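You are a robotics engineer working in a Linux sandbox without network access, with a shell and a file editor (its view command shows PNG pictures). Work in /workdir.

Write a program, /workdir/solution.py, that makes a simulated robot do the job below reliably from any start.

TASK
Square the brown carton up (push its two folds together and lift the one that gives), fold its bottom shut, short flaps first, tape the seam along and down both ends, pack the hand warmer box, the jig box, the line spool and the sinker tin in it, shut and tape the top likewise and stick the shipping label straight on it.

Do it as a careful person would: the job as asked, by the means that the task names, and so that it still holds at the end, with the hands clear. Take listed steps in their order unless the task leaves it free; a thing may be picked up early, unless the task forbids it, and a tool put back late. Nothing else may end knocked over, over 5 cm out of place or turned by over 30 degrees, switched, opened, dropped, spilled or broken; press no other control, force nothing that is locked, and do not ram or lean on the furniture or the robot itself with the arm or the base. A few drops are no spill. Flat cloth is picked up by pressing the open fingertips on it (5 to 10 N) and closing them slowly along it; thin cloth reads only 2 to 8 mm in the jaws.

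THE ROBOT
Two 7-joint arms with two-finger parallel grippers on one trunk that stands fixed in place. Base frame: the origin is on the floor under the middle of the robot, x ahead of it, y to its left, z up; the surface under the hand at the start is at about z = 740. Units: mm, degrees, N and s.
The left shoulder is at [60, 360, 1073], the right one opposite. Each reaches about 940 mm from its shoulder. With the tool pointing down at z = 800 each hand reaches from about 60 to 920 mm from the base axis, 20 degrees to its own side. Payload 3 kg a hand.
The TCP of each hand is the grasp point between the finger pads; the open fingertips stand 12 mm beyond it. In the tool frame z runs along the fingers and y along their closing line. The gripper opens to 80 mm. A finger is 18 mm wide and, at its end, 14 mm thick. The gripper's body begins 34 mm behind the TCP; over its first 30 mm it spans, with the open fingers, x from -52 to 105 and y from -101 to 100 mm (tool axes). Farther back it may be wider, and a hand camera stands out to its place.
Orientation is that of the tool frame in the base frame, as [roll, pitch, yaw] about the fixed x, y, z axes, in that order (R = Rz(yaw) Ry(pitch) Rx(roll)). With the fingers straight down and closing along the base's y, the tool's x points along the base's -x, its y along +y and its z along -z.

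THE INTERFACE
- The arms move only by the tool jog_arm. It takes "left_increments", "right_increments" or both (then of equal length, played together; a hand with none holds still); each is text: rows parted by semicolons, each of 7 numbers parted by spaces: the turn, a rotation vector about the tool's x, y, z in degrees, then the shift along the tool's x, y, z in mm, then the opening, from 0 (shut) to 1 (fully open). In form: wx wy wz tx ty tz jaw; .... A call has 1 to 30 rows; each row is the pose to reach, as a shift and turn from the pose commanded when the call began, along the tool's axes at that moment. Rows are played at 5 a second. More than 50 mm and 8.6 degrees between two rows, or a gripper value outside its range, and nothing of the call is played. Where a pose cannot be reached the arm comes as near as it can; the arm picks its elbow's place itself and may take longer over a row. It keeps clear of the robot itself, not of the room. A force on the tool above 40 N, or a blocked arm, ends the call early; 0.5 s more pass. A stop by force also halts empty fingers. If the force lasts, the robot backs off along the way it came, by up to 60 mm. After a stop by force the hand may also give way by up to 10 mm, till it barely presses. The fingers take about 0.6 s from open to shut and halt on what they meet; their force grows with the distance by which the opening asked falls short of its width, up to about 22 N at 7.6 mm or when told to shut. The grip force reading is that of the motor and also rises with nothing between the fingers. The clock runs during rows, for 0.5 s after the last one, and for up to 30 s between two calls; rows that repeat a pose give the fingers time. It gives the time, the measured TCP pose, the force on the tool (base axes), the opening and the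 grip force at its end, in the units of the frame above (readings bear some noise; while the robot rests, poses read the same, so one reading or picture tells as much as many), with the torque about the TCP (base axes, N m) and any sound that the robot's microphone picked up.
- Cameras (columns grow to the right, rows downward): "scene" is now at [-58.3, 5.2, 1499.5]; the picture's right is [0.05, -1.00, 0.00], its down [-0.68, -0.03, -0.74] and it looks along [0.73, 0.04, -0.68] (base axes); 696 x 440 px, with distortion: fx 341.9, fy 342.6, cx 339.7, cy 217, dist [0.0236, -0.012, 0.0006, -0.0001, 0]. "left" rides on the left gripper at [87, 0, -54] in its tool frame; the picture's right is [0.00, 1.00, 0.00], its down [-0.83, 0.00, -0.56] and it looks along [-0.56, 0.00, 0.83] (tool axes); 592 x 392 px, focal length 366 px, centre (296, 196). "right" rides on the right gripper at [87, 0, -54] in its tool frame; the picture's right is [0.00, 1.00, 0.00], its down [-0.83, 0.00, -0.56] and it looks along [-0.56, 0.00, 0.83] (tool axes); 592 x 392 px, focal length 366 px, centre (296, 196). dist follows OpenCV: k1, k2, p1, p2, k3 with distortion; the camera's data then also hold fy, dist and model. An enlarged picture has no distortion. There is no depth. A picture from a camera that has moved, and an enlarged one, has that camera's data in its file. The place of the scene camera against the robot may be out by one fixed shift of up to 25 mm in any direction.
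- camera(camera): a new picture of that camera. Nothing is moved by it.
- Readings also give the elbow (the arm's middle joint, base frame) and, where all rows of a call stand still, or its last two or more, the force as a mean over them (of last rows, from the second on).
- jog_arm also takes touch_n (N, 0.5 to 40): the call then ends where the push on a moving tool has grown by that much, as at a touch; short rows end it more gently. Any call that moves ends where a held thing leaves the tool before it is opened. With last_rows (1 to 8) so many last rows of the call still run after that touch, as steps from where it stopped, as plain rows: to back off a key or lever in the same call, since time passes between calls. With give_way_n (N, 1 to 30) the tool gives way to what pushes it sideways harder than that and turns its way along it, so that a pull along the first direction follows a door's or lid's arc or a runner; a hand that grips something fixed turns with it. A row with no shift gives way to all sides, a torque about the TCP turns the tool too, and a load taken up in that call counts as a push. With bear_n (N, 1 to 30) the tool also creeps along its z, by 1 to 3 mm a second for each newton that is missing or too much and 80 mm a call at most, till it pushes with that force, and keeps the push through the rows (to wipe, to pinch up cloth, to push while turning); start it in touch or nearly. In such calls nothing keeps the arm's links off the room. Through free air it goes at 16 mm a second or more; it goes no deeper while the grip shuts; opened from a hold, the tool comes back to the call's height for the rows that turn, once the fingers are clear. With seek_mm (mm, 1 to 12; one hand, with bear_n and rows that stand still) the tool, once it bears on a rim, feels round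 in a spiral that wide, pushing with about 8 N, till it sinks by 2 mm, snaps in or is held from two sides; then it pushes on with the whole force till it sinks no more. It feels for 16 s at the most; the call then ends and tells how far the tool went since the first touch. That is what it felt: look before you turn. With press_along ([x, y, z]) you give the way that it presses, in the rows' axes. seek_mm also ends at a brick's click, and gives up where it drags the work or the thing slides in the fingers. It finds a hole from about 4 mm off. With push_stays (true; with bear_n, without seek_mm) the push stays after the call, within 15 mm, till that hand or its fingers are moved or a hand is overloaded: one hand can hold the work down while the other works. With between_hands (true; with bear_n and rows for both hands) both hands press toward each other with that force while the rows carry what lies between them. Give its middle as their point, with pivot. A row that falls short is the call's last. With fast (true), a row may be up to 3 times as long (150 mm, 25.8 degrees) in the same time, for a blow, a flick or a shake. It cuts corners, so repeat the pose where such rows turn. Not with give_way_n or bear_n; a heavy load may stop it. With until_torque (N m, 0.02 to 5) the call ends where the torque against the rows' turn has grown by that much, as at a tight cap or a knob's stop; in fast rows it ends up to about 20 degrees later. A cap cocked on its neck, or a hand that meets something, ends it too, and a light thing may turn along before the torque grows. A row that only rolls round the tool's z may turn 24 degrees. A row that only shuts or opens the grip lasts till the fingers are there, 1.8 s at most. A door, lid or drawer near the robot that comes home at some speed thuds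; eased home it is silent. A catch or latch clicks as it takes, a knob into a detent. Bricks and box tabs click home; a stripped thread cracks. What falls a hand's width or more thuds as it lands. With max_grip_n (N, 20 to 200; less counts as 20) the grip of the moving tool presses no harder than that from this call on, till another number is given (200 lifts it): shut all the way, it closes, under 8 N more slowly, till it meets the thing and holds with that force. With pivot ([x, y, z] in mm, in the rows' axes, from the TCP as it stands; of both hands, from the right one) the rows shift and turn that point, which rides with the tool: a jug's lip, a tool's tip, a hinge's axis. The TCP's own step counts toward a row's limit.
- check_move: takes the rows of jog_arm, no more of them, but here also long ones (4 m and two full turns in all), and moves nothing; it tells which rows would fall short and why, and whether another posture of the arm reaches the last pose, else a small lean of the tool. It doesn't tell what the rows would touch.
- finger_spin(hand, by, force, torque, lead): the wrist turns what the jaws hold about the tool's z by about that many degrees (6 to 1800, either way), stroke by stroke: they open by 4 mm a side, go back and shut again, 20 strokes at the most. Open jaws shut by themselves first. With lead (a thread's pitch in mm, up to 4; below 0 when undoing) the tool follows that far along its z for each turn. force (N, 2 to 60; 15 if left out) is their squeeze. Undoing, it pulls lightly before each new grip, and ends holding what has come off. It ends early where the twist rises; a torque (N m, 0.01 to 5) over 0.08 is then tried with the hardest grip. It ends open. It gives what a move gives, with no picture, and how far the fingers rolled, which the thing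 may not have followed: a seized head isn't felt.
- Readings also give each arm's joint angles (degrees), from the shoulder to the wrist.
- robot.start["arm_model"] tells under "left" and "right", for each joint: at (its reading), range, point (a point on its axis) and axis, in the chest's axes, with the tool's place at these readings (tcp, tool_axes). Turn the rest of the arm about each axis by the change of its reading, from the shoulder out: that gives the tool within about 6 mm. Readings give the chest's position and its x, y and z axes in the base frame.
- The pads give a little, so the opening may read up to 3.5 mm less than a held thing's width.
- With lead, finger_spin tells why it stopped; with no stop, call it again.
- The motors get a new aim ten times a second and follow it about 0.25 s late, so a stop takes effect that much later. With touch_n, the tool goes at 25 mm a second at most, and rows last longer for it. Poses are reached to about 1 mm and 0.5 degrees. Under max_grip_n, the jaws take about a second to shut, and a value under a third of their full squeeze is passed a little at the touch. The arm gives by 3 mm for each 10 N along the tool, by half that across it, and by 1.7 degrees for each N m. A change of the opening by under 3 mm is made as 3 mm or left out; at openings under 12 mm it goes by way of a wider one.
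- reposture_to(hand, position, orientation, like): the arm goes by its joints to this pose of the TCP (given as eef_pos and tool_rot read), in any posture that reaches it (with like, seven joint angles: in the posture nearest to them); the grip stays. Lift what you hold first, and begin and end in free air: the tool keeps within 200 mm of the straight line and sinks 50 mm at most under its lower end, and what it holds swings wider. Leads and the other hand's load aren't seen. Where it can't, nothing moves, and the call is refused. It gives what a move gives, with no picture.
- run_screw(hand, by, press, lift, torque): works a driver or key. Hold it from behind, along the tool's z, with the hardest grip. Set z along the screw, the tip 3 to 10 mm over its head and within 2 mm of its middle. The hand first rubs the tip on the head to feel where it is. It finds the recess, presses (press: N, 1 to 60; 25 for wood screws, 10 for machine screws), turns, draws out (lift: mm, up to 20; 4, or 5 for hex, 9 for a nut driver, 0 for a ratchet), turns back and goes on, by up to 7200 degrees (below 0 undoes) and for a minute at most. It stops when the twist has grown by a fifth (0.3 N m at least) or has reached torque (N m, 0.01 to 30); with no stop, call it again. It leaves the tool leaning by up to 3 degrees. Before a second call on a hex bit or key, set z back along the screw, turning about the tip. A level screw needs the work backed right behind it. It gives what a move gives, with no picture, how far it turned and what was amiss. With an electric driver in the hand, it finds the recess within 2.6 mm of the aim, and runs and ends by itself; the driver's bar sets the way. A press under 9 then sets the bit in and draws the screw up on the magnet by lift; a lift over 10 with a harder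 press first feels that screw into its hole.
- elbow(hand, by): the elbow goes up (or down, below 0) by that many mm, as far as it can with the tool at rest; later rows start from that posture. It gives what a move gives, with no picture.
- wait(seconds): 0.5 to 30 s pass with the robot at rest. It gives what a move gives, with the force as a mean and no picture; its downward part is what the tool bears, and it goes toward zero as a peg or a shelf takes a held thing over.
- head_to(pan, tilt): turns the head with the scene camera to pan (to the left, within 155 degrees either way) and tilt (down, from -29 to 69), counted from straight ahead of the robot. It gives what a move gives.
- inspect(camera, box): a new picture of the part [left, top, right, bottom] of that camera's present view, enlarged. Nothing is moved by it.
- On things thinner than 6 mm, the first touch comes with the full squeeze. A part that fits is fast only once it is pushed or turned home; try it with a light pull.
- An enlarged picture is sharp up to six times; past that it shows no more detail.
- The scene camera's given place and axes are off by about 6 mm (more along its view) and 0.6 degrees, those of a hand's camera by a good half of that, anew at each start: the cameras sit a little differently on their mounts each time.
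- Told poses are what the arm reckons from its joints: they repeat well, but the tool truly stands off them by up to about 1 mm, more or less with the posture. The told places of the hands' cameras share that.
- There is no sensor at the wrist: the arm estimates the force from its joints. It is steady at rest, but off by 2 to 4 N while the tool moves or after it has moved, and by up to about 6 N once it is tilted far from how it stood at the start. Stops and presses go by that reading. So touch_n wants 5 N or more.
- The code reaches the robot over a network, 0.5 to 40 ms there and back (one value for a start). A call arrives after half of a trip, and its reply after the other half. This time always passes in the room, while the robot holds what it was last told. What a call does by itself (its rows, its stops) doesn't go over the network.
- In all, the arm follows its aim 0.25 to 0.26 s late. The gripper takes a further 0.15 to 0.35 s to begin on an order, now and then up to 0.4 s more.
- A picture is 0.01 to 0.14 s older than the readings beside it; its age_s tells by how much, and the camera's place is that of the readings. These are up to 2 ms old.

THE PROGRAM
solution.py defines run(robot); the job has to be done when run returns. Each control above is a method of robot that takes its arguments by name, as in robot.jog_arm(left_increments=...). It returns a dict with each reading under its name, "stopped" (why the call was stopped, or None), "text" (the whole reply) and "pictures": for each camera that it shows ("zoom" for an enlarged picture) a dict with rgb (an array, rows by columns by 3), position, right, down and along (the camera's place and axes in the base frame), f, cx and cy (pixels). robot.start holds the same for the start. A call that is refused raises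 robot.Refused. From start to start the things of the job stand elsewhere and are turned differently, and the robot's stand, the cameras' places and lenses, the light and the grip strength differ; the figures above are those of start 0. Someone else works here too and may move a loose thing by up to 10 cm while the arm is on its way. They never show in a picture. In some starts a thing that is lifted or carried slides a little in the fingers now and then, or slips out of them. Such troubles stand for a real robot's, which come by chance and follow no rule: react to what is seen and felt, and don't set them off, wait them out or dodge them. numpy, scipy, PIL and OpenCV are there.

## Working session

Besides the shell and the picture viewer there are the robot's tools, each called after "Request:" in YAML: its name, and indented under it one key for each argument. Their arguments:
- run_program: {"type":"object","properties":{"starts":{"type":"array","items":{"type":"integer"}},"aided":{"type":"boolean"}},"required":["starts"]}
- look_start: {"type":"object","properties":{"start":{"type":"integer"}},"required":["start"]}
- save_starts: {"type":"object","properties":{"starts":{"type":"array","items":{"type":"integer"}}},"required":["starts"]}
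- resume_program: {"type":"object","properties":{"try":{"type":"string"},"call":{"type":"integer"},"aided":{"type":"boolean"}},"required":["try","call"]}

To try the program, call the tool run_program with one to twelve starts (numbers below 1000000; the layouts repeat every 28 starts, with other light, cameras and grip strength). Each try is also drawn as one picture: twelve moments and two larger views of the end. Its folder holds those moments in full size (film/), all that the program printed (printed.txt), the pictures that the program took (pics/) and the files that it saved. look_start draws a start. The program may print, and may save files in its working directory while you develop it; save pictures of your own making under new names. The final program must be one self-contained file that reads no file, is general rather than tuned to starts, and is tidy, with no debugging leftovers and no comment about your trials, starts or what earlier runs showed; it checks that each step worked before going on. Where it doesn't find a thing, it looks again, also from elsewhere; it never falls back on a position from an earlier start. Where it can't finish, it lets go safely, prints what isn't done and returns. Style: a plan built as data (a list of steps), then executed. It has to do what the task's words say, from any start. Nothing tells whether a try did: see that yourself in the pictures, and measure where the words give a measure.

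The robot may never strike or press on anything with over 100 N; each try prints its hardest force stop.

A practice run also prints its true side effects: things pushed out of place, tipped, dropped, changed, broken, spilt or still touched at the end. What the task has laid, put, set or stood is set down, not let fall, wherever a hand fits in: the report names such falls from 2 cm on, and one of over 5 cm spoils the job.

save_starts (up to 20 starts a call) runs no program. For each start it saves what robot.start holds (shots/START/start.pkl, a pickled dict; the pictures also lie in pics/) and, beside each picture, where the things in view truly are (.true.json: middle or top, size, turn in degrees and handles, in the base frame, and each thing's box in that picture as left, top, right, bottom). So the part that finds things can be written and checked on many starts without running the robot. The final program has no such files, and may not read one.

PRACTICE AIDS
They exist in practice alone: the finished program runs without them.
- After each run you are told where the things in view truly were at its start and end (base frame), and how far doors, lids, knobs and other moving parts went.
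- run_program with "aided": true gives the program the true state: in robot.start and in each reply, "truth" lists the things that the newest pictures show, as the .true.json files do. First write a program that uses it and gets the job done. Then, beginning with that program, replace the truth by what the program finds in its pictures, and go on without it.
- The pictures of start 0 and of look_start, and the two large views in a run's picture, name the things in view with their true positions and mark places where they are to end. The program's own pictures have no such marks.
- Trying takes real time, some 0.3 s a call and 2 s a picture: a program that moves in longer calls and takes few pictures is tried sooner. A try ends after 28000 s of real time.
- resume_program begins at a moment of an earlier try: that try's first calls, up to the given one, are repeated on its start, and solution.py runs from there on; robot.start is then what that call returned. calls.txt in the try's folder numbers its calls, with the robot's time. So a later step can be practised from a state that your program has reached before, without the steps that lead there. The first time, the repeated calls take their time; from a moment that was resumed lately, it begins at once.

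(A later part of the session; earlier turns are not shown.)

```bash
cd /workdir; cat src/c_seeing.py
```

```text
# ---------------------------------------------------------------- seeing

# Ranges of hue, saturation and value, once the picture is tinted so that the table has its colour.
TABLE_COLOUR = vec(98, 135, 124)
COLOURS = {
    "table": ((149, 178), (0.18, 0.42), (0.14, 0.85)),
    "card": ((25, 41), (0.30, 0.64), (0.14, 1.0)),
    "amber": ((27, 40), (0.64, 1.0), (0.2, 1.0)),
    "orange": ((13, 28), (0.58, 1.0), (0.25, 9.0)),
    "red": ((-20, 12), (0.33, 1.0), (0.2, 9.0)),
    "yellow": ((42, 64), (0.45, 1.0), (0.25, 9.0)),
    "green": ((95, 143), (0.2, 1.0), (0.12, 9.0)),
    "blue": ((200, 235), (0.38, 1.0), (0.15, 1.0)),
    "white": ((-60, 300), (0.0, 0.24), (0.68, 9.0)),
    "dark": ((-60, 300), (0.0, 0.17), (0.0, 0.33))}


class View:
    """A picture sorted into colours, with the place of its camera."""

    def __init__(self, camera, picture, tint):
        self.camera, self.f = camera, picture["f"]
        self.centre = vec(picture["cx"], picture["cy"])
        self.told = Pose(vec(*picture["position"]),
                         np.column_stack([picture[axis] for axis in ("right", "down", "along")]))
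        self.correct(np.zeros(6))
        rgb = cv2.GaussianBlur(np.float32(picture["rgb"]) / 255, (0, 0), 0.8)
        self.size = vec(rgb.shape[1], rgb.shape[0])
        hue, saturation, value = cv2.split(cv2.cvtColor(rgb, cv2.COLOR_RGB2HSV))
        teal = (hue > 135) & (hue < 200) & (saturation > 0.17) & (saturation < 0.45) & (value > 0.25)
        if tint is None or teal.mean() > 0.2:
            tint = TABLE_COLOUR / 255 / np.median(rgb[teal], 0) if teal.any() else np.ones(3)
        self.tint = tint
        self.hsv = cv2.cvtColor(rgb * np.float32(tint), cv2.COLOR_RGB2HSV)
        self.hsv[..., 0] = (self.hsv[..., 0] + 60) % 360 - 60

    def correct(self, error):
        """Takes the camera to be shifted and turned so from where it is told to be."""
        self.p = self.told.p + self.told.R @ error[:3]
        self.R = self.told.R @ Rotation.from_rotvec(error[3:], degrees=True).as_matrix()

    def hide(self, centres, radii):
        """Blanks out what balls cover."""
        depths = self.depth(centres)
        for pixel, depth, radius in zip(self.project(centres), depths, radii):
            if depth > radius + 15:
                cv2.circle(self.hsv, tuple(np.int32(pixel).tolist()), int(self.f * (radius + 2) / depth),
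                           (0, -1, -1), -1)

    def mask(self, *colours):
        return np.any([cv2.inRange(self.hsv, *np.float32(COLOURS[colour]).T.copy()) > 0
                       for colour in colours], 0)

    def depth(self, points):
        return (points - self.p) @ self.R[:, 2]

    def project(self, points):
        local = (points - self.p) @ self.R
        return self.centre + self.f * local[..., :2] / np.maximum(local[..., 2:], 5)

    def shows(self, point, border=0):
        pixel = self.project(point)
        return self.depth(point) > 30 and (pixel > border).all() and (pixel < self.size - border).all()

    def saturation(self, points):
        columns, rows = np.clip(self.project(np.array(points)), 0, self.size - 1).astype(int).T
        return np.median(self.hsv[rows, columns, 1])

    def on_level(self, pixels, z):
        """Where the rays of pixels meet a level plane."""
        rays = ((pixels - self.centre) / self.f) @ self.R[:, :2].T + self.R[:, 2]
        return self.p + rays * (z - self.p[2]) / np.minimum(rays[..., 2:], -1e-3)

    def blobs(self, colours, z, least):
        """Middles, on a level, of the patches of these colours, the largest first."""
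        count, _, stats, middles = cv2.connectedComponentsWithStats(np.uint8(self.mask(*colours)))
        points = self.on_level(middles[1:] + 0.5, z)
        areas = stats[1:, cv2.CC_STAT_AREA] * (self.depth(points) / self.f) ** 2
        return [points[k] for k in np.argsort(-areas) if areas[k] > least]


class Looks(NamedTuple):
    """The colours of a thing, and those that can only be beside it."""
    own: tuple
    beside: tuple = ("table",)


class Canvas:
    """The part of a view round some points, on which outlines are drawn and scored."""

    def __init__(self, view, looks, points, border, grain):
        self.view = view
        pixel = max(view.depth(points.mean(0)), 30) / view.f
        pixels = view.project(points)
        self.low = np.clip(pixels.min(0) - border / pixel, 0, view.size - 2).astype(int)
        high = np.clip(pixels.max(0) + border / pixel, self.low + 2, view.size).astype(int)
        size = np.maximum(np.round((high - self.low) * min(1, pixel / grain)), 2).astype(int)
        self.scale = size / (high - self.low)
        self.area = pixel ** 2 / self.scale.prod()
        self.own, self.beside = (
            cv2.resize(np.float32(view.mask(*colours)[self.low[1]:high[1], self.low[0]:high[0]]),
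                       tuple(size.tolist()), interpolation=cv2.INTER_AREA) for colours in looks)
        self.weights = cv2.GaussianBlur(self.own - self.beside, (0, 0), 1.0).ravel() * self.area / 255

    def draw(self, solids):
        pixels = (self.view.project(np.concatenate(solids)) - self.low) * self.scale - 0.5
        pixels = np.int32(np.clip(pixels, -2000, 2000) * 16)
        cover, first = np.zeros(self.own.shape, np.uint8), 0
        for solid in solids:
            cv2.fillConvexPoly(cover, cv2.convexHull(pixels[first:first + len(solid)]), 255, cv2.LINE_AA, 4)
            first += len(solid)
        return cover

    def tally(self, solids):
        """Areas: in all, of the own colours and of the wrong ones within the outline."""
        inside = cv2.erode(self.draw(solids), np.ones((3, 3), np.uint8)) > 200
        return vec(inside.sum(), self.own[inside].sum(), self.beside[inside].sum()) * self.area


class Fit(NamedTuple):
    """Values of a model; the shares of its outline that show its own colours and wrong ones."""
    values: np.ndarray
    score: float
    seen: float
    wrong: float


def fit(views, looks, model, starts, steps, grain, stiffness=0.0):
    """The values for which the outline of model(values), a list of convex solids, fits the views best.

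    The search goes from coarse to fine; stiffness draws each value toward that of the first start."""
    steps, prior = vec(*steps), vec(*starts[0])
    starts = [vec(*start) for start in starts]
    for coarseness, keep in ((3.0, 4), (1.0, 1)):
        points = np.concatenate([solid for start in starts for solid in model(start)])
        canvases = [Canvas(view, looks, points, 30 * coarseness, grain * coarseness) for view in views]

        def loss(values):
            solids = model(values)
            return (np.sum(stiffness * ((values - prior) / steps) ** 2)
                    - sum(canvas.weights @ canvas.draw(solids).ravel() for canvas in canvases))

        def descend(start, reach):
            simplex = np.vstack([np.zeros(len(steps)), np.eye(len(steps))]) * reach
            found = minimize(lambda shift: loss(start + shift * steps), simplex[0], method="Nelder-Mead",
                             options=dict(initial_simplex=simplex, xatol=0.02 * coarseness, fatol=math.inf))
            return start + found.x * steps

        starts = [descend(descend(start, coarseness), -coarseness / 2)
                  for start in sorted(starts, key=loss)[:keep]]
        starts = [min(starts, key=loss)]
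    area, own, wrong = sum(canvas.tally(model(starts[0])) for canvas in canvases)
    return Fit(starts[0], -loss(starts[0]), own / max(area, 1), wrong / max(area, 1))


def block(low, high):
    return np.array(list(itertools.product(*zip(low, high))), float)


def drum(x, y, radius, low, high):
    ring = [(x + radius * cosd(angle), y + radius * sind(angle)) for angle in range(0, 360, 15)]
    return np.array([(*point, z) for point in ring for z in (low, high)])


def set_at(solids, p, R):
    return [p + solid @ R.T for solid in solids]


def yawed(angle):
    return np.array([[cosd(angle), -sind(angle), 0], [sind(angle), cosd(angle), 0], [0, 0, 1]])


def item_solids(item):
    half = vec(item.length, item.width, item.height) / 2
    return [drum(0, 0, half[0], -half[2], half[2]) if item.round else block(-half, half)]


def slab(ends, reach, normal):
    """A piece of card: its inner face goes by reach from the edge between ends."""
    face = np.vstack([ends, ends + reach])
    return np.vstack([face, face + normal * 3.5])


def carton_solids(upper, lower, corner=90.0):
    """Walls and flaps of the standing carton; flap angles go far, left, near, right, inward from upright."""
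    slant = vec(150 * cosd(corner), -150 * sind(corner), 0)
    edges = [X * along + slant * side / 2 for along, side in ((100, 1), (-100, 1), (-100, -1), (100, -1))]
    solids = []
    for k, (start, end) in enumerate([(0, 1), (3, 0), (2, 3), (1, 2)]):
        ends = np.array([edges[start], edges[end]])
        out = heading(bearing(ends[1] - ends[0]) + 90)
        crease = (SHORT_CREASE if k % 2 else LONG_CREASE) * Z
        solids.append(slab(ends - LONG_CREASE * Z, 2 * LONG_CREASE * Z, out))
        for sign, angle in ((1, upper[k]), (-1, lower[k])):
            solids.append(slab(ends + crease * sign, (Z * sign * cosd(angle) - out * sind(angle)) * FLAP,
                               Z * sign * sind(angle) + out * cosd(angle)))
    return solids


def carton_model(z, values):
    """The carton at x, y, yaw, with the angle of its corners and of its four upper flaps."""
    x, y, yaw, corner, *upper = values
    solids = carton_solids(upper, [90 * (z == UPRIGHT)] * 4, corner)
    if z != LYING:
        return set_at(solids, vec(x, y, z), yawed(yaw))
    middle = vec(x, y, TABLE + 3.5 + 75 * sind(corner)) - heading(yaw) * 75 * cosd(corner)
    return set_at(solids, middle, yawed(yaw) @ vec((1, 0, 0), (0, 0, -1), (0, 1, 0)))


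class Kind(NamedTuple):
    """A rigid thing as the cameras see it: its middle's height, and where its colour is thickest."""
    solids: list
    looks: Looks
    z: float
    turns: range = range(1)
    patch: np.ndarray = np.zeros(3)


GUN, FEEDER, LABEL, CARTON = "tape gun", "label feeder", "shipping label", "carton"
CARD = Looks(("card",))
KINDS = {name: Kind(item_solids(item), Looks((item.colour,)), TABLE + item.height / 2,
                    range(1) if item.round else range(0, 180, 30)) for name, item in ITEMS.items()}
KINDS[GUN] = Kind([block((-153, -28.5, -16), (-24, -8, 11)), drum(36, 8.7, 36, 22, 23)],
                  Looks(("blue",), ("table", "amber")), TABLE + 29, range(0, 360, 20), vec(36, 8.7, 23))
KINDS[FEEDER] = Kind([block((-59, -60, -37.5), (59, 60, 37.5))], Looks(("dark",)), TABLE + 37.5, range(0, 90, 20))
KINDS[LABEL] = Kind([block((-LABEL_LENGTH / 2, -LABEL_WIDTH / 2, 0), (LABEL_LENGTH / 2, LABEL_WIDTH / 2, 0))],
                    Looks(("white",), ("table", "dark")), LABEL_HEIGHT, range(0, 360, 90))


def fit_kind(views, kind, spots):
    """The place of a rigid thing, searched from the given ones; None if it doesn't show there."""
    def model(values):
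        return set_at(kind.solids, vec(values[0], values[1], kind.z), yawed(values[2]))
    if not spots or not views:
        return None
    found = fit(views, kind.looks, model, [(*spot.p[:2], spot.yaw) for spot in spots], (5, 5, 4), 1.0, (0, 0, 0.2))
    if found.wrong > 0.07 or found.seen < 0.08:
        return None
    return Spot(vec(*found.values[:2], kind.z), found.values[2])


def table_outline(view):
    """The table's top, a little short of its edges."""
    contours, _ = cv2.findContours(np.uint8(view.mask("table")), cv2.RETR_EXTERNAL, cv2.CHAIN_APPROX_SIMPLE)
    pixels = cv2.convexHull(max(contours, key=cv2.contourArea))[:, 0] + 0.5
    points = view.on_level(pixels, TABLE)
    return np.float32(points[:, :2] + (14, 0))


def leaflet_box(view):
    """The leaflet's board: it leans back from the longest edge where white stands on the table."""
    rows, columns = np.nonzero(view.mask("white")[:-4] & view.mask("table")[4:])
    points = view.on_level(np.column_stack([columns, rows + 2.0]), TABLE)
    best = (0, 0, None)
    for yaw in range(-40, 41):
        ahead = points @ heading(yaw)
        for offset in np.unique(np.round(ahead / 8)) * 8:
            near = np.abs(ahead - offset) < 8
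            best = max(best, (near.sum(), yaw, near), key=lambda line: line[0])
    count, yaw, near = best
    if count < 150:
        return []
    low, high = np.percentile(points[near] @ rot(Z, yaw), (4, 96), axis=0)
    R = rot(Z, yaw) @ rot(Y, 17)
    return [Box(rot(Z, yaw) @ (low + high) / 2 + R @ vec(20, 0, 200), R, vec(25, (high - low)[1] / 2 + 25, 200))]


def camera_errors(sightings):
    """Errors of the cameras' places and the things' places that best explain (view, name, point) sightings."""
    cameras = sorted({view.camera for view, _, _ in sightings})
    names = sorted({name for _, name, _ in sightings})
    pixels = [view.project(point) for view, _, point in sightings]
    places = np.array([np.median([point for _, seen, point in sightings if seen == name], 0) for name in names])
    spread = np.concatenate([[15] * 3 + [0.5] * 3 if camera == "scene" else [3] * 3 + [0.3] * 3
                             for camera in cameras])

    def misses(values):
        errors, shifts = values[:len(spread)].reshape(-1, 6), values[len(spread):].reshape(-1, 2)
        found = [values[:len(spread)] / spread]
        for (view, name, _), pixel in zip(sightings, pixels):
            view.correct(errors[cameras.index(view.camera)])
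            k = names.index(name)
            found.append((view.on_level(pixel, places[k, 2]) - places[k])[:2] - shifts[k])
        return np.concatenate(found)

    values = np.zeros(len(spread) + 2 * len(names))
    for loss in ("linear", "soft_l1", "cauchy"):
        values = least_squares(misses, values, loss=loss, f_scale=1.5).x
    misses(values)
    return dict(zip(cameras, values[:len(spread)].reshape(-1, 6)))


class Eyes:
    """Takes pictures and turns them into views."""

    def __init__(self, mover):
        self.mover, self.robot = mover, mover.robot
        self.errors = {camera: np.zeros(6) for camera in ("scene", *HANDS)}
        self.frames = {camera: View(camera, self.robot.start["pictures"][camera], None) for camera in self.errors}

    def view(self, camera, picture):
        view = View(camera, picture, self.frames[camera].tint)
        view.correct(self.errors[camera])
        for hand in HANDS:
            centres, radii = ARMS[hand].balls(self.mover.joints(hand), hand_balls(self.mover.gap(hand) / 80))
            view.hide(centres[0], radii)
        return view

    def whole(self, camera):
        self.frames[camera] = self.view(camera, self.robot.camera(camera=camera)["pictures"][camera])
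        return self.frames[camera]

    def turn_head(self, pan, tilt):
        self.mover.note(self.robot.head_to(pan=pan, tilt=tilt))
        self.whole("scene")

    def frame_now(self, camera):
        """The camera's whole view as it stands now, without a new picture."""
        view = copy.copy(self.frames[camera])
        if camera in HANDS:
            hand = self.mover.measured(camera)
            view.p, view.R = hand.p + hand.R @ CAMERA.p, hand.R @ CAMERA.R
        return view

    def zoom(self, camera, point, radius):
        """An enlarged view of a ball round a point."""
        view = self.frame_now(camera)
        half = np.clip(radius * view.f / max(view.depth(point), 30), 40, None) * vec(1.3, 1)
        half = np.minimum(half, view.size / 2)
        middle = np.clip(view.project(point), half, view.size - half)
        box = [int(value) for value in (*(middle - half), *(middle + half))]
        return self.view(camera, self.robot.inspect(camera=camera, box=box)["pictures"]["zoom"])

    def look(self, point, radius, cameras=("scene", *HANDS)):
        """Views of a place from those cameras that face it."""
        return [self.zoom(camera, point, radius) for camera in cameras
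                if self.frame_now(camera).shows(point, 10)]
```

```bash
cd /workdir; cat src/d_job.py src/f_run.py src/z_aid.py src/z_run.py
```

```text
# ---------------------------------------------------------------- knowing where things are

class Form(NamedTuple):
    """How the carton is: its middle's height, its corners' angle and its upper flaps' angles."""
    z: float
    corner: float = 90.0
    long: float = 0.0
    short: float = 0.0


FLAT = Form(LYING, 2.0)
TABLE_MIDDLE = vec(720, -180, TABLE)


class Bench:
    """The things on the table, kept up to date by looking."""

    def __init__(self, robot):
        self.mover = Mover(robot)
        self.eyes = Eyes(self.mover)
        self.table = None
        self.spots = {}
        self.carton, self.form, self.flaps = None, FLAT, np.zeros(4)
        self.expected, self.heading_for, self.extent = FLAT, None, None

    def on_table(self, point):
        """How far a point is from the table's edges."""
        return cv2.pointPolygonTest(self.table, (float(point[0]), float(point[1])), True)

    @staticmethod
    def boxes(name, spot):
        if name in ITEMS:
            return item_boxes(ITEMS[name], spot)
        return {GUN: gun_boxes, FEEDER: feeder_boxes, LABEL: label_boxes}[name](spot)

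    def note(self, name, spot):
        self.spots[name] = spot
        self.mover.obstacles[name] = self.boxes(name, spot)

    def forget(self, name):
        self.spots.pop(name, None)
        self.mover.obstacles.pop(name, None)

    def locate(self, name, views):
        """Finds a thing where it was, or else anywhere in the views; False if they don't show it."""
        kind = KINDS[name]
        if name == LABEL:
            feeder = self.spots[FEEDER]
            guesses = [Spot(feeder.p - heading(feeder.yaw + turn) * 26, feeder.yaw + turn)
                       for turn in (0, 90, 180, 270)]
        else:
            patches = [point for view in views
                       for point in view.blobs(kind.looks.own, kind.z + kind.patch[2], 150)[:12]
                       if self.on_table(point) > 0]
            guesses = [Spot(point - yawed(yaw) @ kind.patch, yaw) for point in patches[:6] for yaw in kind.turns]
        spot = fit_kind(views, kind, ([self.spots[name]] if name in self.spots else []) + guesses)
        if spot:
            before = self.spots.get(name, spot).yaw
            self.note(name, spot._replace(yaw=before + wrap(spot.yaw - before, kind.turns.stop)))
        return bool(spot)

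    def look_from(self, hand, target, yaw, distance, slants=(15, 30, 45)):
        """Takes a hand's camera to where it sees a point, as near to the asked way as the arm allows."""
        poses = [look_pose(target, yaw + turn, distance, slant)
                 for turn in (0, 25, -25, 50, -50, 80, -80) for slant in slants]
        margins = []
        for pose in poses:
            room = gap_to(placed(self.mover.tool_balls(hand), pose.p, pose.R), self.mover.boxes())
            margins.append(min(self.mover.choose(**{hand: [pose]})[0], room - 25))
            if margins[-1] > 10:
                break
        self.mover.begin(**{hand: [poses[int(np.argmax(margins))]]})
        return self.eyes.whole(hand)

    def outlooks(self):
        """Views of the table from the head, and then from the hands above it."""
        self.mover.park(*HANDS)
        yield [self.eyes.zoom("scene", TABLE_MIDDLE, 480)]
        for y in (200, 0, -250, -550):
            hand = HANDS[y < -100]
            for x in (760, 560):
                yield [self.look_from(hand, vec(x, y, TABLE), 0, 450)]

    def find(self, name):
        if not any(self.locate(name, views) for views in self.outlooks()):
            raise Trouble("the %s is nowhere to be seen" % name)

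    def glance(self):
        """Notes the things that have been moved since they were last seen."""
        views = [self.eyes.zoom("scene", TABLE_MIDDLE, 480)]
        for name, spot in list(self.spots.items()):
            if self.locate(name, views) and np.linalg.norm(self.spots[name].p - spot.p) < 6:
                self.note(name, spot)

    def fit_carton(self, views, form, spots, firm=0.0):
        flaps = self.flaps if form == self.form else [form.long, form.short] * 2
        loose = form.z != LYING and form.long < 80
        stiffness = (firm, firm, firm, 5 if form.z == LYING else 200) + (15 if loose else 2000,) * 4
        return fit(views, CARD, lambda values: carton_model(form.z, values),
                   [(*spot.p[:2], spot.yaw, form.corner, *flaps) for spot in spots],
                   (5, 5, 2, 2, 5, 5, 5, 5), 1.5, stiffness)

    def note_carton(self, form, values):
        x, y, yaw, corner, *flaps = values
        self.carton = Spot(vec(x, y, form.z), wrap(yaw - 100, 180) + 100)
        self.form, self.flaps = form._replace(corner=corner), vec(*flaps)
        self.expected = self.form
        self.block_carton(form.z, values)

    def block_carton(self, z, values):
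        """Keeps the arms off the carton; between spread flaps they may come down to its rim."""
        solids = carton_model(z, values)
        self.extent = box_round(np.concatenate(solids), yawed(values[2]))
        flaps = [box_round(flap, frame(flap[2] - flap[0], x=flap[1] - flap[0])) for flap in solids[1::3]]
        walls = box_round(np.concatenate(solids[::3]), yawed(values[2]))
        self.mover.obstacles[CARTON] = [walls, *flaps] if max(values[4:]) < -20 else [self.extent]

    def expect(self, form, spot=None):
        """Tells what the next move is to make of the carton."""
        self.expected, self.heading_for = form, (spot or self.carton).level(form.z)

    def arrive(self):
        """Takes it that the move did so, till the next look."""
        spot, form = self.heading_for, self.expected
        self.block_carton(form.z, (*spot.p[:2], spot.yaw, form.corner, *[form.long, form.short] * 2))

    def see_carton(self):
        """Measures the carton, with the hands out of the way, as it was or as it was to become."""
        self.mover.park(*HANDS)
        spots = [self.heading_for, self.carton]
        views = self.eyes.look((spots[0].p + spots[1].p) / 2 + Z * 30, 260)
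        found, form = max(((self.fit_carton(views, form, spots), form) for form in {self.form, self.expected}),
                          key=lambda pair: pair[0].score)
        if found.wrong > 0.05 or found.seen < 0.5:
            raise Trouble("the carton isn't as it should be")
        self.note_carton(form, found.values)
        self.heading_for = self.carton
        return views

    def carton_unmoved(self):
        views = self.eyes.look(self.carton.p + Z * 30, 260)
        x, y, yaw, *_ = self.fit_carton(views, self.form, [self.carton], 30).values
        return math.dist((x, y), self.carton.p[:2]) < 9 and abs(yaw - self.carton.yaw) < 4

    def find_flat_carton(self, views):
        guesses = [Spot(point + heading(yaw) * 75, yaw) for point in views[0].blobs(CARD.own, TABLE, 20000)
                   if self.on_table(point) > 50 for yaw in (70, 90, 110)]
        found = guesses and self.fit_carton(views, FLAT, guesses)
        if found and found.wrong < 0.05 and found.seen > 0.6:
            self.note_carton(FLAT, found.values)
            self.heading_for = self.carton
        return self.carton is not None

    def survey(self):
        """Finds everything, and learns how the cameras truly sit from seeing it from several sides."""
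        mover, eyes = self.mover, self.eyes
        mover.obstacles["unseen"] = [standing_box(TABLE_MIDDLE, 0, 700, 1400, 90),
                                     standing_box(TABLE_MIDDLE + X * 360, 0, 300, 1400, 380)]
        mover.park(*HANDS)
        eyes.turn_head(-6, 44)
        views = [eyes.zoom("scene", TABLE_MIDDLE, 480)]
        self.table = table_outline(views[0])
        for name in KINDS:
            if not self.locate(name, views):
                self.find(name)
        if not (self.find_flat_carton(views) or any(map(self.find_flat_carton, self.outlooks()))):
            raise Trouble("the carton is nowhere to be seen")
        mover.obstacles["leaflet"] = leaflet_box(views[0])
        del mover.obstacles["unseen"]
        items = np.mean([self.spots[name].p for name in ITEMS], 0)
        flat, gun = self.carton.at(-75).copy(), self.spots[GUN].p
        flat[2] = TABLE
        views += [eyes.zoom("scene", point, 220) for point in (items, flat, gun)]
        for hand, target, yaws in (("left", 0.7 * items + 0.3 * flat, (60, -80)),
                                   ("right", 0.8 * flat + 0.2 * items, (80, -60)), ("right", gun, (0,))):
            views += [self.look_from(hand, target, yaw, 400) for yaw in yaws]
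            if hand == "left":
                mover.park(hand)
        eyes.errors.update(camera_errors([(view, *seen) for view in views for seen in self.sightings(view)]))
        for view in views:
            view.correct(eyes.errors[view.camera])
        self.table = table_outline(views[0])
        mover.obstacles["leaflet"] = leaflet_box(views[0])
        for name, spot in list(self.spots.items()):
            self.locate(name, [view for view in views if view.shows(spot.p, 30)])
        self.note_carton(FLAT, self.fit_carton(views, FLAT, [self.carton]).values)

    def sightings(self, view):
        """Names and seeming places of the things that a view shows well."""
        for name, spot in self.spots.items():
            corners = np.vstack([box.corners() for box in self.boxes(name, spot)])
            if name != FEEDER and all(view.shows(corner) for corner in corners):
                seen = fit_kind([view], KINDS[name], [spot])
                if seen:
                    yield name, seen.p
        if np.mean([view.shows(corner) for corner in flat_box(self.carton).corners()]) > 0.7:
            found = self.fit_carton([view], FLAT, [self.carton])
            if found.wrong < 0.05:
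                yield CARTON, vec(*found.values[:2], TABLE + 5)


def run(robot):
    job = Job(robot)
    for number, (title, action, *arguments) in enumerate(PLAN):
        for attempt in range(ATTEMPTS):
            try:
                if attempt:
                    job.recover()
                action(job, *arguments)
                break
            except (Trouble, robot.Refused) as trouble:
                print("%s: %s" % (title, trouble))
        else:
            job.give_up()
            print("Not done: " + "; ".join(step[0] for step in PLAN[number:]))
            return
    job.mover.park(*HANDS)
    print("The carton is packed, taped and labelled.")


# ---- development only
class Log:
    STD=('time','left_','right_','left joints','right joints','chest','head pan','stops so far')
    def __init__(s,robot):
        s._r=robot; s.start=robot.start; s.Refused=robot.Refused; s.f=open('log.txt','w'); s.n=0; s.truth={}; s.hist=[]; s.head=None; s.see(robot.start)
    def see(s,r):
        if 'truth' in r:
            t=r['truth']; t=t['things'] if isinstance(t,dict) else t
            s.truth.update({x['name']:x for x in t}); s.now={x['name']:x for x in t}; s.hist.append((s.n,s.now))
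    def recent(s):
        return {k:v for n,T in s.hist if n>s.n-3 for k,v in T.items()}
    def say(s,*a): s.f.write('# '+' '.join(str(x) for x in a)+'\n'); s.f.flush()
    def __getattr__(s,k):
        fn=getattr(s._r,k)
        def call(**kw):
            try: r=fn(**kw)
            except s.Refused as e:
                s.say('REFUSED',k,str(e)[:200]); raise
            s.n+=1; s.see(r)
            if k=='camera' and kw['camera']=='scene': s.head=r['pictures']['scene']
            f=lambda v,k=1:','.join('%.0f'%(x*k) for x in v)
            st=' '.join('%s %s F%s g%.0f'%(h[0].upper(),f(r[h+'_eef_pos']),f(r[h+'_contact_force']),r[h+'_finger_gap']) for h in ('left','right')) if 'left_eef_pos' in r else ''
            ex=''
            if k=='reposture_to': ex='%s q%s d%.0f'%(kw['hand'][0],f(kw['like']),np.abs(vec(*r[kw['hand']+'_joint angles'])-kw['like']).max())
            elif k=='jog_arm': ex=' '.join('%s%d q%s'%(h[0],kw[h+'_increments'].count(';')+1,f(r[h+'_joint angles'])) for h in HANDS if h+'_increments' in kw)
            else: ex=str(kw)
            s.f.write('%d t%.0f %s %s | %s | %s\n'%(s.n,r.get('time',0),k[:3],ex,st,' / '.join(l for l in r['text'].split('\n') if not l.startswith(s.STD))[:260])); s.f.flush()
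            return r
        return call
def st(m,tag=''):
    r=m.last; f=lambda v,k=1:','.join('%.0f'%(x*k) for x in v)
    print(tag,'#%d'%m.robot.n,*['%s %s F%s g%.1f'%(h[0].upper(),f(r[h+'_eef_pos']),f(r[h+'_contact_force']),r[h+'_finger_gap']) for h in HANDS],*[h[7:] for h in m.heard]); m.heard.clear()
def angles(T):
    out=[]
    for k,v in T.items():
        if 'now' in v and abs(v['now'])>1.5 and 'wall' not in k: out.append('%s=%.0f'%(''.join(w[0] for w in k.split()[2:]),v['now']))
    if 'brown carton inside' in T: out.append('in=%d,%d,%d/%d'%(*T['brown carton inside'].get('top'),T['brown carton inside'].get('yaw')))
    return ' '.join(sorted(out))
def dproj(pic,P):
    d=np.asarray(P,float)-vec(*pic['position']); z=d@vec(*pic['along'])
    return pic['cx']+pic['f']*(d@vec(*pic['right']))/z,pic['cy']+pic['f']*(d@vec(*pic['down']))/z
def peek(m,P,half=200):
    if not hasattr(m,'pic0'): m.pic0=m.robot.camera(camera='scene')['pictures']['scene']
    pic=m.pic0; u,v=dproj(pic,P); w=half*pic['f']/np.linalg.norm(P-vec(*pic['position'])); h=w*.64
    m.robot.inspect(camera='scene',box=[int(u-w),int(v-h),int(u+w),int(v+h)]); return m.robot.now

import pickle,traceback,time,os
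TN={GUN:'blue tape gun'}
class Dev(Job):
    def note(s,name,spot):
        Job.note(s,name,spot); t=s.mover.robot.now.get(TN.get(name,name)) if "now" in s.mover.robot.__dict__ else None
        if t: s.mover.robot.say('SEEN',name,(spot.p-t['centre']).round(1),round(wrap(spot.yaw-t['yaw']-90*(name in(LABEL,FEEDER)),KINDS[name].turns.stop),1))
    def note_carton(s,form,values):
        Job.note_carton(s,form,values); T=s.mover.robot.recent(); e=''
        t=T.get('brown carton')
        if t:
            o=vec(*t['centre']); a=Spot(o,t['yaw']%180)
            if form.z!=LYING: o=o+a.across*76.75*np.sign((s.carton.p-o)@a.across)
            e='err %s %.1f'%((s.carton.p-o)[:2].round(1),wrap(s.carton.yaw-a.yaw,180))
        msg='  C %s %s'%(' '.join('%.0f'%v for v in values),e)+' '+angles(T)
        s.mover.robot.say(msg); print(msg)
KEEP=('table','spots','carton','form','flaps','expected','heading_for','site','gun_home','reserved','held','grasp','extent','gun_at_home','gun_seen','label_side')
def dump(v):
    if isinstance(v,tuple) and hasattr(v,'_fields'): return ('NT',type(v).__name__,[dump(x) for x in v])
    if isinstance(v,dict): return {k:dump(x) for k,x in v.items()}
    if isinstance(v,list): return [dump(x) for x in v]
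    return v
def undump(v):
    if isinstance(v,tuple) and len(v)==3 and isinstance(v[0],str) and v[0]=='NT': return globals()[v[1]](*[undump(x) for x in v[2]])
    if isinstance(v,dict): return {k:undump(x) for k,x in v.items()}
    if isinstance(v,list): return [undump(x) for x in v]
    return v
def run(robot):
    r=Log(robot); first=0
    if RESUME:
        S=undump(pickle.load(open(RESUME,'rb'))); first=S['k']; r.n=S['n']
        r.start=dict(robot.start,pictures=S['pics'])
    job=Dev(r); job.mover.job=job
    if RESUME:
        for a in ('carton','heading_for'):
            if S['job'][a] and S['job'][a].p[2]==794: S['job'][a]=S['job'][a].level(UPRIGHT)
        for a in ('form','expected'):
            if S['job'][a].z==794: S['job'][a]=S['job'][a]._replace(z=UPRIGHT)
        job.__dict__.update({a:b for a,b in S['job'].items() if b is not None}); job.mover.obstacles=S['obs']; job.mover.load=S['load']; job.mover.aim=S['aim']; job.eyes.errors=S['err']
        if job.carton: job.block_carton(job.form.z,(*job.carton.p[:2],job.carton.yaw,job.form.corner,*job.flaps))
        job.eyes.frames['scene']=View('scene',S['head'],None); job.eyes.frames['scene'].correct(S['err']['scene']); r.head=S['head']
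    for k,(title,action,*args) in enumerate(PLAN):
        if k<first: continue
        pickle.dump(dump(dict(k=k,n=r.n,job={a:getattr(job,a,None) for a in KEEP},obs=job.mover.obstacles,load=job.mover.load,aim=job.mover.aim,err=job.eyes.errors,pics=r.start['pictures'],head=r.head)),open('state%d.pkl'%k,'wb'))
        if k>LAST: break
        r.say('STEP',k,title); t0=time.time(); n0=r.n
        for attempt in range(TRIES):
            try:
                if attempt: job.recover()
                action(job,*args); break
            except (Trouble,robot.Refused) as e: print('  TROUBLE #%d'%r.n,title,e); r.say('TROUBLE',e)
            except Exception: print(traceback.format_exc()[-700:]); return
        else: return
        print(k,title,'@%d'%n0,'%.0fs'%(time.time()-t0),*sorted(set(h[7:] for h in job.mover.heard)),*([job.site.p[:2],round(job.site.yaw)] if k==1 else [])); job.mover.heard.clear()
_play=Mover.play
def _p(s,rows,touch):
    r=_play(s,rows,touch); j=getattr(s,'job',None)
    if j and j.held['right']==GUN and 'right' in rows and GUNLOG:
        c=j.carton; f=lambda h:(h.p+h.R@j.grasp.R.T@(ROLLER-j.grasp.p)-c.at(up=53))@np.column_stack([c.along,c.across,Z])
        F=s.force('right')@np.column_stack([c.along,c.across,Z])
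        if np.linalg.norm(f(s.aim['right']))<170: print('   ro',f(s.measured('right')).round(1),'aim',f(s.aim['right']).round(1),'F',F.round(1),'g',s.gap('right'),*[l[7:] for l in s.last['text'].split('\n') if l.startswith('heard')])
    return r
Mover.play=_p
GUNLOG=False
```

```bash
cd /workdir; sed -n 1,330p src/e_work.py
```

```text
# ---------------------------------------------------------------- the work

SHORT_SPREAD, LONG_SPREAD = 80.0, 88.0
ROLLER_PUSH = 9.0


def work_scripts(site):
    """What the hands are to do at the place where the carton stands."""
    inverted, upright = site.level(INVERTED), site.level(UPRIGHT)
    scripts = [long_flaps_script(upright, -52), short_flaps_script(upright, -46),
               long_flaps_script(inverted), short_flaps_script(inverted),
               spread_script(upright, True, LONG_SPREAD), spread_script(upright, False, SHORT_SPREAD)]
    scripts += [packing_script(upright, item) for item in ITEMS.values()]
    return scripts + [tape_start_script(carton, GUN_GRASP) + tape_run_script(carton, GUN_GRASP)
                      for carton in (upright, inverted)]


def carried(start, end):
    """Balls for the ground that the carton passes over."""
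    return np.vstack([footprint(standing_box(start.toward(end, share).p, start.toward(end, share).yaw, 207, 200, 0))
                      for share in (0, 0.5, 1)])


class Job(Bench):
    """The steps of the job. Each checks what it did, and can be tried again after Trouble."""

    def __init__(self, robot):
        super().__init__(robot)
        self.site = self.gun_home = None
        self.gun_at_home, self.gun_seen = True, np.zeros(3)
        self.reserved = np.zeros((0, 4))
        self.held = dict.fromkeys(HANDS)
        self.grasp, self.label_side = GUN_GRASP, 1

    # ---- choosing places

    def margin(self, *scripts, enough=-math.inf):
        """The least margin of reach in the scripts; it stops at the first that hasn't enough."""
        least = math.inf
        for script in scripts:
            least = min(least, self.mover.choose(**outline(script))[0])
            if least < enough:
                break
        return least

    def fixtures(self):
        return [box for name in (FEEDER, LABEL, "leaflet") for box in self.mover.obstacles.get(name, ())]

    def first_fit(self, options, assess, enough, tries):
        """The first option that assess gives enough, else the best of those tried; None is no try."""
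        obstacles = self.mover.obstacles
        self.mover.obstacles = {name: obstacles.get(name, []) for name in (FEEDER, LABEL, "leaflet")}
        best = (-8, None)
        for option in options:
            worth = assess(option)
            if worth is not None:
                best, tries = max(best, (worth, option), key=lambda pair: pair[0]), tries - 1
                if worth >= enough or not tries:
                    break
        self.mover.obstacles = obstacles
        return best

    def lying_place(self, carton, tries=12):
        """Margin and place for the carton to lie, half way through being turned over."""
        def assess(spot):
            scripts = tumble_script(carton.level(INVERTED), spot), stand_script(spot, self.site.level(UPRIGHT))
            room = gap_to(np.vstack([*map(sweep, scripts), carried(carton, spot)]), self.fixtures())
            if room > 8 and self.on_table(spot.p) > 70:
                return self.margin(*scripts, enough=-8)

        shifts = sorted(itertools.product(range(-50, 71, 30), range(-120, 61, 35)),
                        key=lambda shift: math.dist(shift, (25, -40)))
        return self.first_fit([Spot(carton.p + vec(*shift, 0), yaw).level(LYING)
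                               for shift in shifts for yaw in (95,)], assess, 8, tries)

    def choose_site(self):
        """Picks where the carton is to stand, and reserves the room that the work will take."""
        model = np.vstack([*map(sweep, work_scripts(Spot(np.zeros(3), 0))),
                           footprint(standing_box((0, 0), 0, 230, 180, 0))])
        model = model[model[:, 2] - model[:, 3] < TABLE + 130]

        def assess(site):
            if self.on_table(site.p) < 105 or gap_to(placed(model, site.p, yawed(site.yaw)), self.fixtures()) < 12:
                return None
            self.site = site
            stand = stand_script(self.carton, site.level(INVERTED))
            margin = self.margin(*work_scripts(site), stand, enough=0)
            return margin if margin < 0 else min(margin, self.lying_place(site, 5)[0])

        def awkwardness(site):
            x, y, _ = site.p
            return math.hypot((x - 590) / 60, (y + 60) / 80, max(0, 135 - self.on_table(site.p)) / 20)

        sites = [Spot(vec(x, y, 0), np.interp(x, [590, 680], [118, 125]))
                 for x in range(530, 701, 15) for y in range(-160, 41, 20)]
        self.site = self.first_fit(sorted(sites, key=awkwardness), assess, 5, 25)[1]
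        lying = self.site and self.lying_place(self.site)[1]
        if not lying:
            raise Trouble("there is no place to work on the carton")
        self.gun_home = self.spots[GUN]
        self.reserved = np.vstack([
            placed(model, self.site.p, yawed(self.site.yaw)), carried(self.carton, self.site),
            sweep(tumble_script(self.site.level(INVERTED), lying)), carried(self.site, lying),
            footprint(lying_box(lying)), footprint(carton_box(self.site.level(UPRIGHT), spread=75))])

    def free_spot(self, name, avoid):
        """A near place for a thing that is out of the way and leaves room for the fingers."""
        now = self.spots.get(name) or Spot(self.mover.aim[self.hand_for(name)].p, 0).level(KINDS[name].z)
        others = [(box, 75 if key in ITEMS else 125) for key, boxes in self.mover.obstacles.items()
                  if key not in (name, CARTON) for box in boxes]
        shoulder = ARMS[self.hand_for(name)].shoulder
        yaws = (self.gun_home.yaw,) if name == GUN else (0, 90)
        spots = [Spot(vec(x, y, now.p[2]), yaw) for x in range(400, 881, 20) for y in range(-860, 501, 20)
                 for yaw in yaws if 380 < math.dist((x, y), shoulder[:2]) < 770]
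        for spot in sorted(spots, key=lambda spot: math.dist(spot.p, now.p)):
            boxes = self.boxes(name, spot)
            if (all(box.distance(spot.p) > room for box, room in others)
                    and all(self.on_table(corner) > 15 for box in boxes for corner in box.corners())
                    and self.is_clear(name, spot, avoid, 20)):
                return spot
        raise Trouble("there is no free place for the %s" % name)

    # ---- taking and putting

    @staticmethod
    def hand_for(name):
        return "right" if name == GUN else "left"

    def grasps(self, name, spot, rolls=(0,)):
        if name == GUN:
            return [gun_grasp_pose(spot, self.grasp).opened(0.6)]
        item = ITEMS[name]
        return [item_grasp(item, spot, turn, roll) for roll in rolls
                for turn in range(0, 360, 30 if item.round else 180)]

    @staticmethod
    def hand_room(pose, boxes):
        """The gap between obstacles and a hand that comes straight down to a pose."""
        balls = placed(hand_balls(pose.jaw), pose.p, pose.R)
        return gap_to(np.vstack([balls + (0, 0, up, 0) for up in range(0, 131, 26)]), boxes)

    def best_grasp(self, name, poses):
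        """Worth and index of the pose with room for the hand, within easy reach, and upright if it can be."""
        hand, boxes = self.hand_for(name), self.mover.boxes(ignore=(name,))
        carton = self.mover.obstacles[CARTON]
        worths = [min(self.hand_room(pose, boxes), self.hand_room(pose, carton) / 2, 8) * 3
                  - 50 * abs(pose.R[2, 1]) - angle_between(pose.R, DOWN) / 30 for pose in poses]
        return max((worths[k] + min(self.mover.choose(**{hand: [poses[k].raised(130), poses[k]]})[0], 15), k)
                   for k in np.argsort(worths)[::-1][:8])

    def is_clear(self, name, spot, avoid, gap):
        """Whether a thing there is out of the way, and can be taken while the carton stands open."""
        spread = [carton_box(self.site.level(UPRIGHT), 58, 62)]
        return (gap_to(avoid, self.boxes(name, spot)) > gap
                and max(self.hand_room(pose, spread) for pose in self.grasps(name, spot)) > gap + 10)

    def holds(self, hand):
        name = self.held[hand]
        width = 22 if name == GUN else ITEMS[name].width if name in ITEMS else 0
        return abs(self.mover.gap(hand) - width) < 6

    def check_hold(self, hand):
        if not self.holds(hand):
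            raise Trouble("the %s isn't in the fingers" % self.held[hand])

    def take(self, name):
        mover, hand = self.mover, self.hand_for(name)
        if self.held[hand] == name:
            return
        if name not in self.spots:
            self.find(name)
        self.grasp, rolls = GUN_GRASP, (0, -9, 9, -16, 16)
        for _ in range(4):
            spot = self.spots[name]
            choice = self.best_grasp(name, self.grasps(name, spot, rolls))[1]
            grasp = self.grasps(name, spot, rolls)[choice]
            mover.begin(**{hand: [grasp.raised(170 if name == GUN else 130), grasp]})
            if not self.locate(name, [self.eyes.whole(hand)]):
                self.find(name)
            elif math.dist(self.spots[name].p, spot.p) < 12 and abs(self.spots[name].yaw - spot.yaw) < 12:
                break
        else:
            raise Trouble("the %s doesn't stay where it is" % name)
        grasp = self.grasps(name, self.spots[name], rolls)[choice]
        mover.move(**{hand: [grasp.raised(100), grasp.raised(40)]}, step=30)
        if mover.move(**{hand: [grasp]}, touch=9):
            raise Trouble("a finger came down on something beside the %s" % name)
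        mover.grip(**{hand: 0.0})
        self.held[hand] = name
        self.check_hold(hand)
        if name == GUN:
            self.gun_home = self.spots[GUN] if self.gun_at_home else self.gun_home
            self.gun_at_home, self.gun_seen = False, self.see_gun()
        self.forget(name)
        mover.load[hand] = gun_load(self.grasp) if name == GUN else item_load(ITEMS[name])
        mover.shift(hand, Z * 30, step=8)
        mover.shift(hand, Z * 100, step=25)
        self.check_hold(hand)

    def let_go(self, hand, jaw):
        self.mover.grip(**{hand: jaw})
        self.held[hand] = self.mover.load[hand] = None

    def put(self, name, spot):
        mover, hand = self.mover, self.hand_for(name)
        poses = self.grasps(name, spot)
        pose = poses[self.best_grasp(name, poses)[1]]
        shut = pose.opened(0.0)
        mover.begin(**{hand: [shut.raised(130), shut]})
        self.check_hold(hand)
        mover.move(**{hand: [shut.raised(30)]}, step=25)
        mover.move(**{hand: [shut.raised(-1)]}, touch=8)
        self.let_go(hand, pose.jaw)
        self.note(name, spot)
        mover.shift(hand, Z * 40, step=15)
        mover.shift(hand, Z * (130 if name == GUN else 90))
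        if not self.locate(name, [self.eyes.whole(hand)]) or math.dist(self.spots[name].p, spot.p) > 25:
            raise Trouble("the %s isn't where it was put" % name)
        self.gun_at_home |= spot is self.gun_home

    def make_room(self, *balls):
        """Moves loose things out of the given room, and out of the room that is reserved."""
        avoid = np.vstack([self.reserved, *balls])
        for _ in range(8):
            names = [name for name in (*ITEMS, GUN) if name in self.spots
                     and not self.is_clear(name, self.spots[name], avoid, 5)]
            if not names:
                return
            name = max(names, key=lambda name: self.best_grasp(name, self.grasps(name, self.spots[name]))[0])
            self.take(name)
            self.put(name, self.free_spot(name, np.vstack([avoid, footprint(self.extent)])))
        raise Trouble("things keep getting in the way")

    # ---- the carton

    def ready(self, script_for, form=None, spot=None):
        """Brings the hands to the start of a script and sees that the carton is still there."""
        for _ in range(3):
            script = script_for(self.carton)
            self.mover.begin(**outline(script))
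            if self.carton_unmoved():
                self.expect(form or self.form, spot)
                return script[1:]
            self.see_carton()
        raise Trouble("the carton doesn't stay where it is")

    def rework(self, script_for, form=None, spot=None):
        """Plays a script on the carton, and looks at what came of it."""
        self.make_room(sweep(script_for(self.carton)))
        self.mover.perform(self.ready(script_for, form, spot), True)
        self.arrive()
        self.see_carton()

    def square_up(self):
        def script_for(flat):
            flat = flat.level(TABLE)
            return approach_folds(flat, offset, first) + raise_fold(flat, flat, offset, first)

        def worth(offset):
            script = approach_folds(flat, offset, first) + raise_fold(flat, flat, offset, first)
            return (min(self.margin(script), 6) + offset / 15
                    + 4 * (gap_to(sweep(script), self.mover.obstacles[GUN]) > 5))

        if self.form.corner > 80:
            return
        flat, first = self.carton.level(TABLE), self.form.corner * (self.form.corner > 8)
        offset = max((0, -15, -30), key=worth)
        self.make_room(sweep(script_for(self.carton)), footprint(flat_box(self.carton)))
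        script = self.ready(script_for, Form(LYING))
        flat = self.carton.level(TABLE)
        self.mover.perform(script[:3], True)
        if not self.mover.shift("right", flat.along * 28, touch=6, step=4):
            raise Trouble("the fingers missed the carton's folds")
        travel = (self.mover.aim["right"].p - fold_lift(flat, offset, first).p) @ flat.along
        self.mover.perform(raise_fold(flat, flat._replace(p=flat.at(travel + 9)), offset, first), True)
        self.arrive()
        self.see_carton()
        if not 80 < self.form.corner < 100:
            raise Trouble("the carton's corners are at %.0f degrees" % self.form.corner)

    def stand(self, z):
        if self.form.z == LYING:
            site = self.site.level(z)
            self.make_room(carried(self.carton, site))
            self.rework(lambda carton: stand_script(carton, site), Form(z), site)
        if self.form.z != z:
            raise Trouble("the carton doesn't stand")

    def lay_down(self):
        if self.form.z == INVERTED:
            self.centre()
            spot = self.lying_place(self.carton)[1]
            if not spot:
                raise Trouble("there is no place to lay the carton")
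            self.make_room(carried(self.carton, spot), footprint(lying_box(spot)))
            self.rework(lambda carton: tumble_script(carton, spot), Form(LYING, 90, 90, 90), spot)
        if self.form.z != LYING:
            raise Trouble("the carton doesn't lie on its side")

    def slide(self, spot):
        spot, lean = spot.level(self.form.z), 45 if self.flaps[1::2].min() > 60 else 70
        self.make_room(carried(self.carton, spot))
        self.rework(lambda carton: slide_script(carton, spot, lean), spot=spot)

    def centre(self):
        """Slides the carton back to its place if it has strayed and the hands can do so."""
        site = self.site.level(self.form.z)
        strayed = math.dist(self.carton.p, site.p) > 22 or abs(self.carton.yaw - site.yaw) > 6
        if strayed and self.flaps[1::2].min() > 60 and self.margin(slide_script(self.carton, site, 45)) > 0:
            self.slide(site)

    def spread(self, long):
        kind, angles = ("long", slice(0, 4, 2)) if long else ("short", slice(1, 4, 2))
        most = LONG_SPREAD if long else SHORT_SPREAD
        if self.flaps[angles].max() > -33:
            self.rework(lambda carton: spread_script(carton, long, most), self.form._replace(**{kind: -0.57 * most}))
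        if self.flaps[angles].max() > -33:
            raise Trouble("the %s flaps don't stay apart" % kind)

    def fold(self, long):
        kind, angles = ("long", slice(0, 4, 2)) if long else ("short", slice(1, 4, 2))
        script, rest, least = (long_flaps_script, 52, 35) if long else (short_flaps_script, 87, 65)
        if self.flaps[angles].min() < least:
            self.centre()
            first = min(self.flaps[angles].min(), 0)
            self.rework(lambda carton: script(carton, first), self.form._replace(**{kind: rest}))
        if self.flaps[angles].min() < least:
            raise Trouble("the %s flaps don't stay folded" % kind)
```

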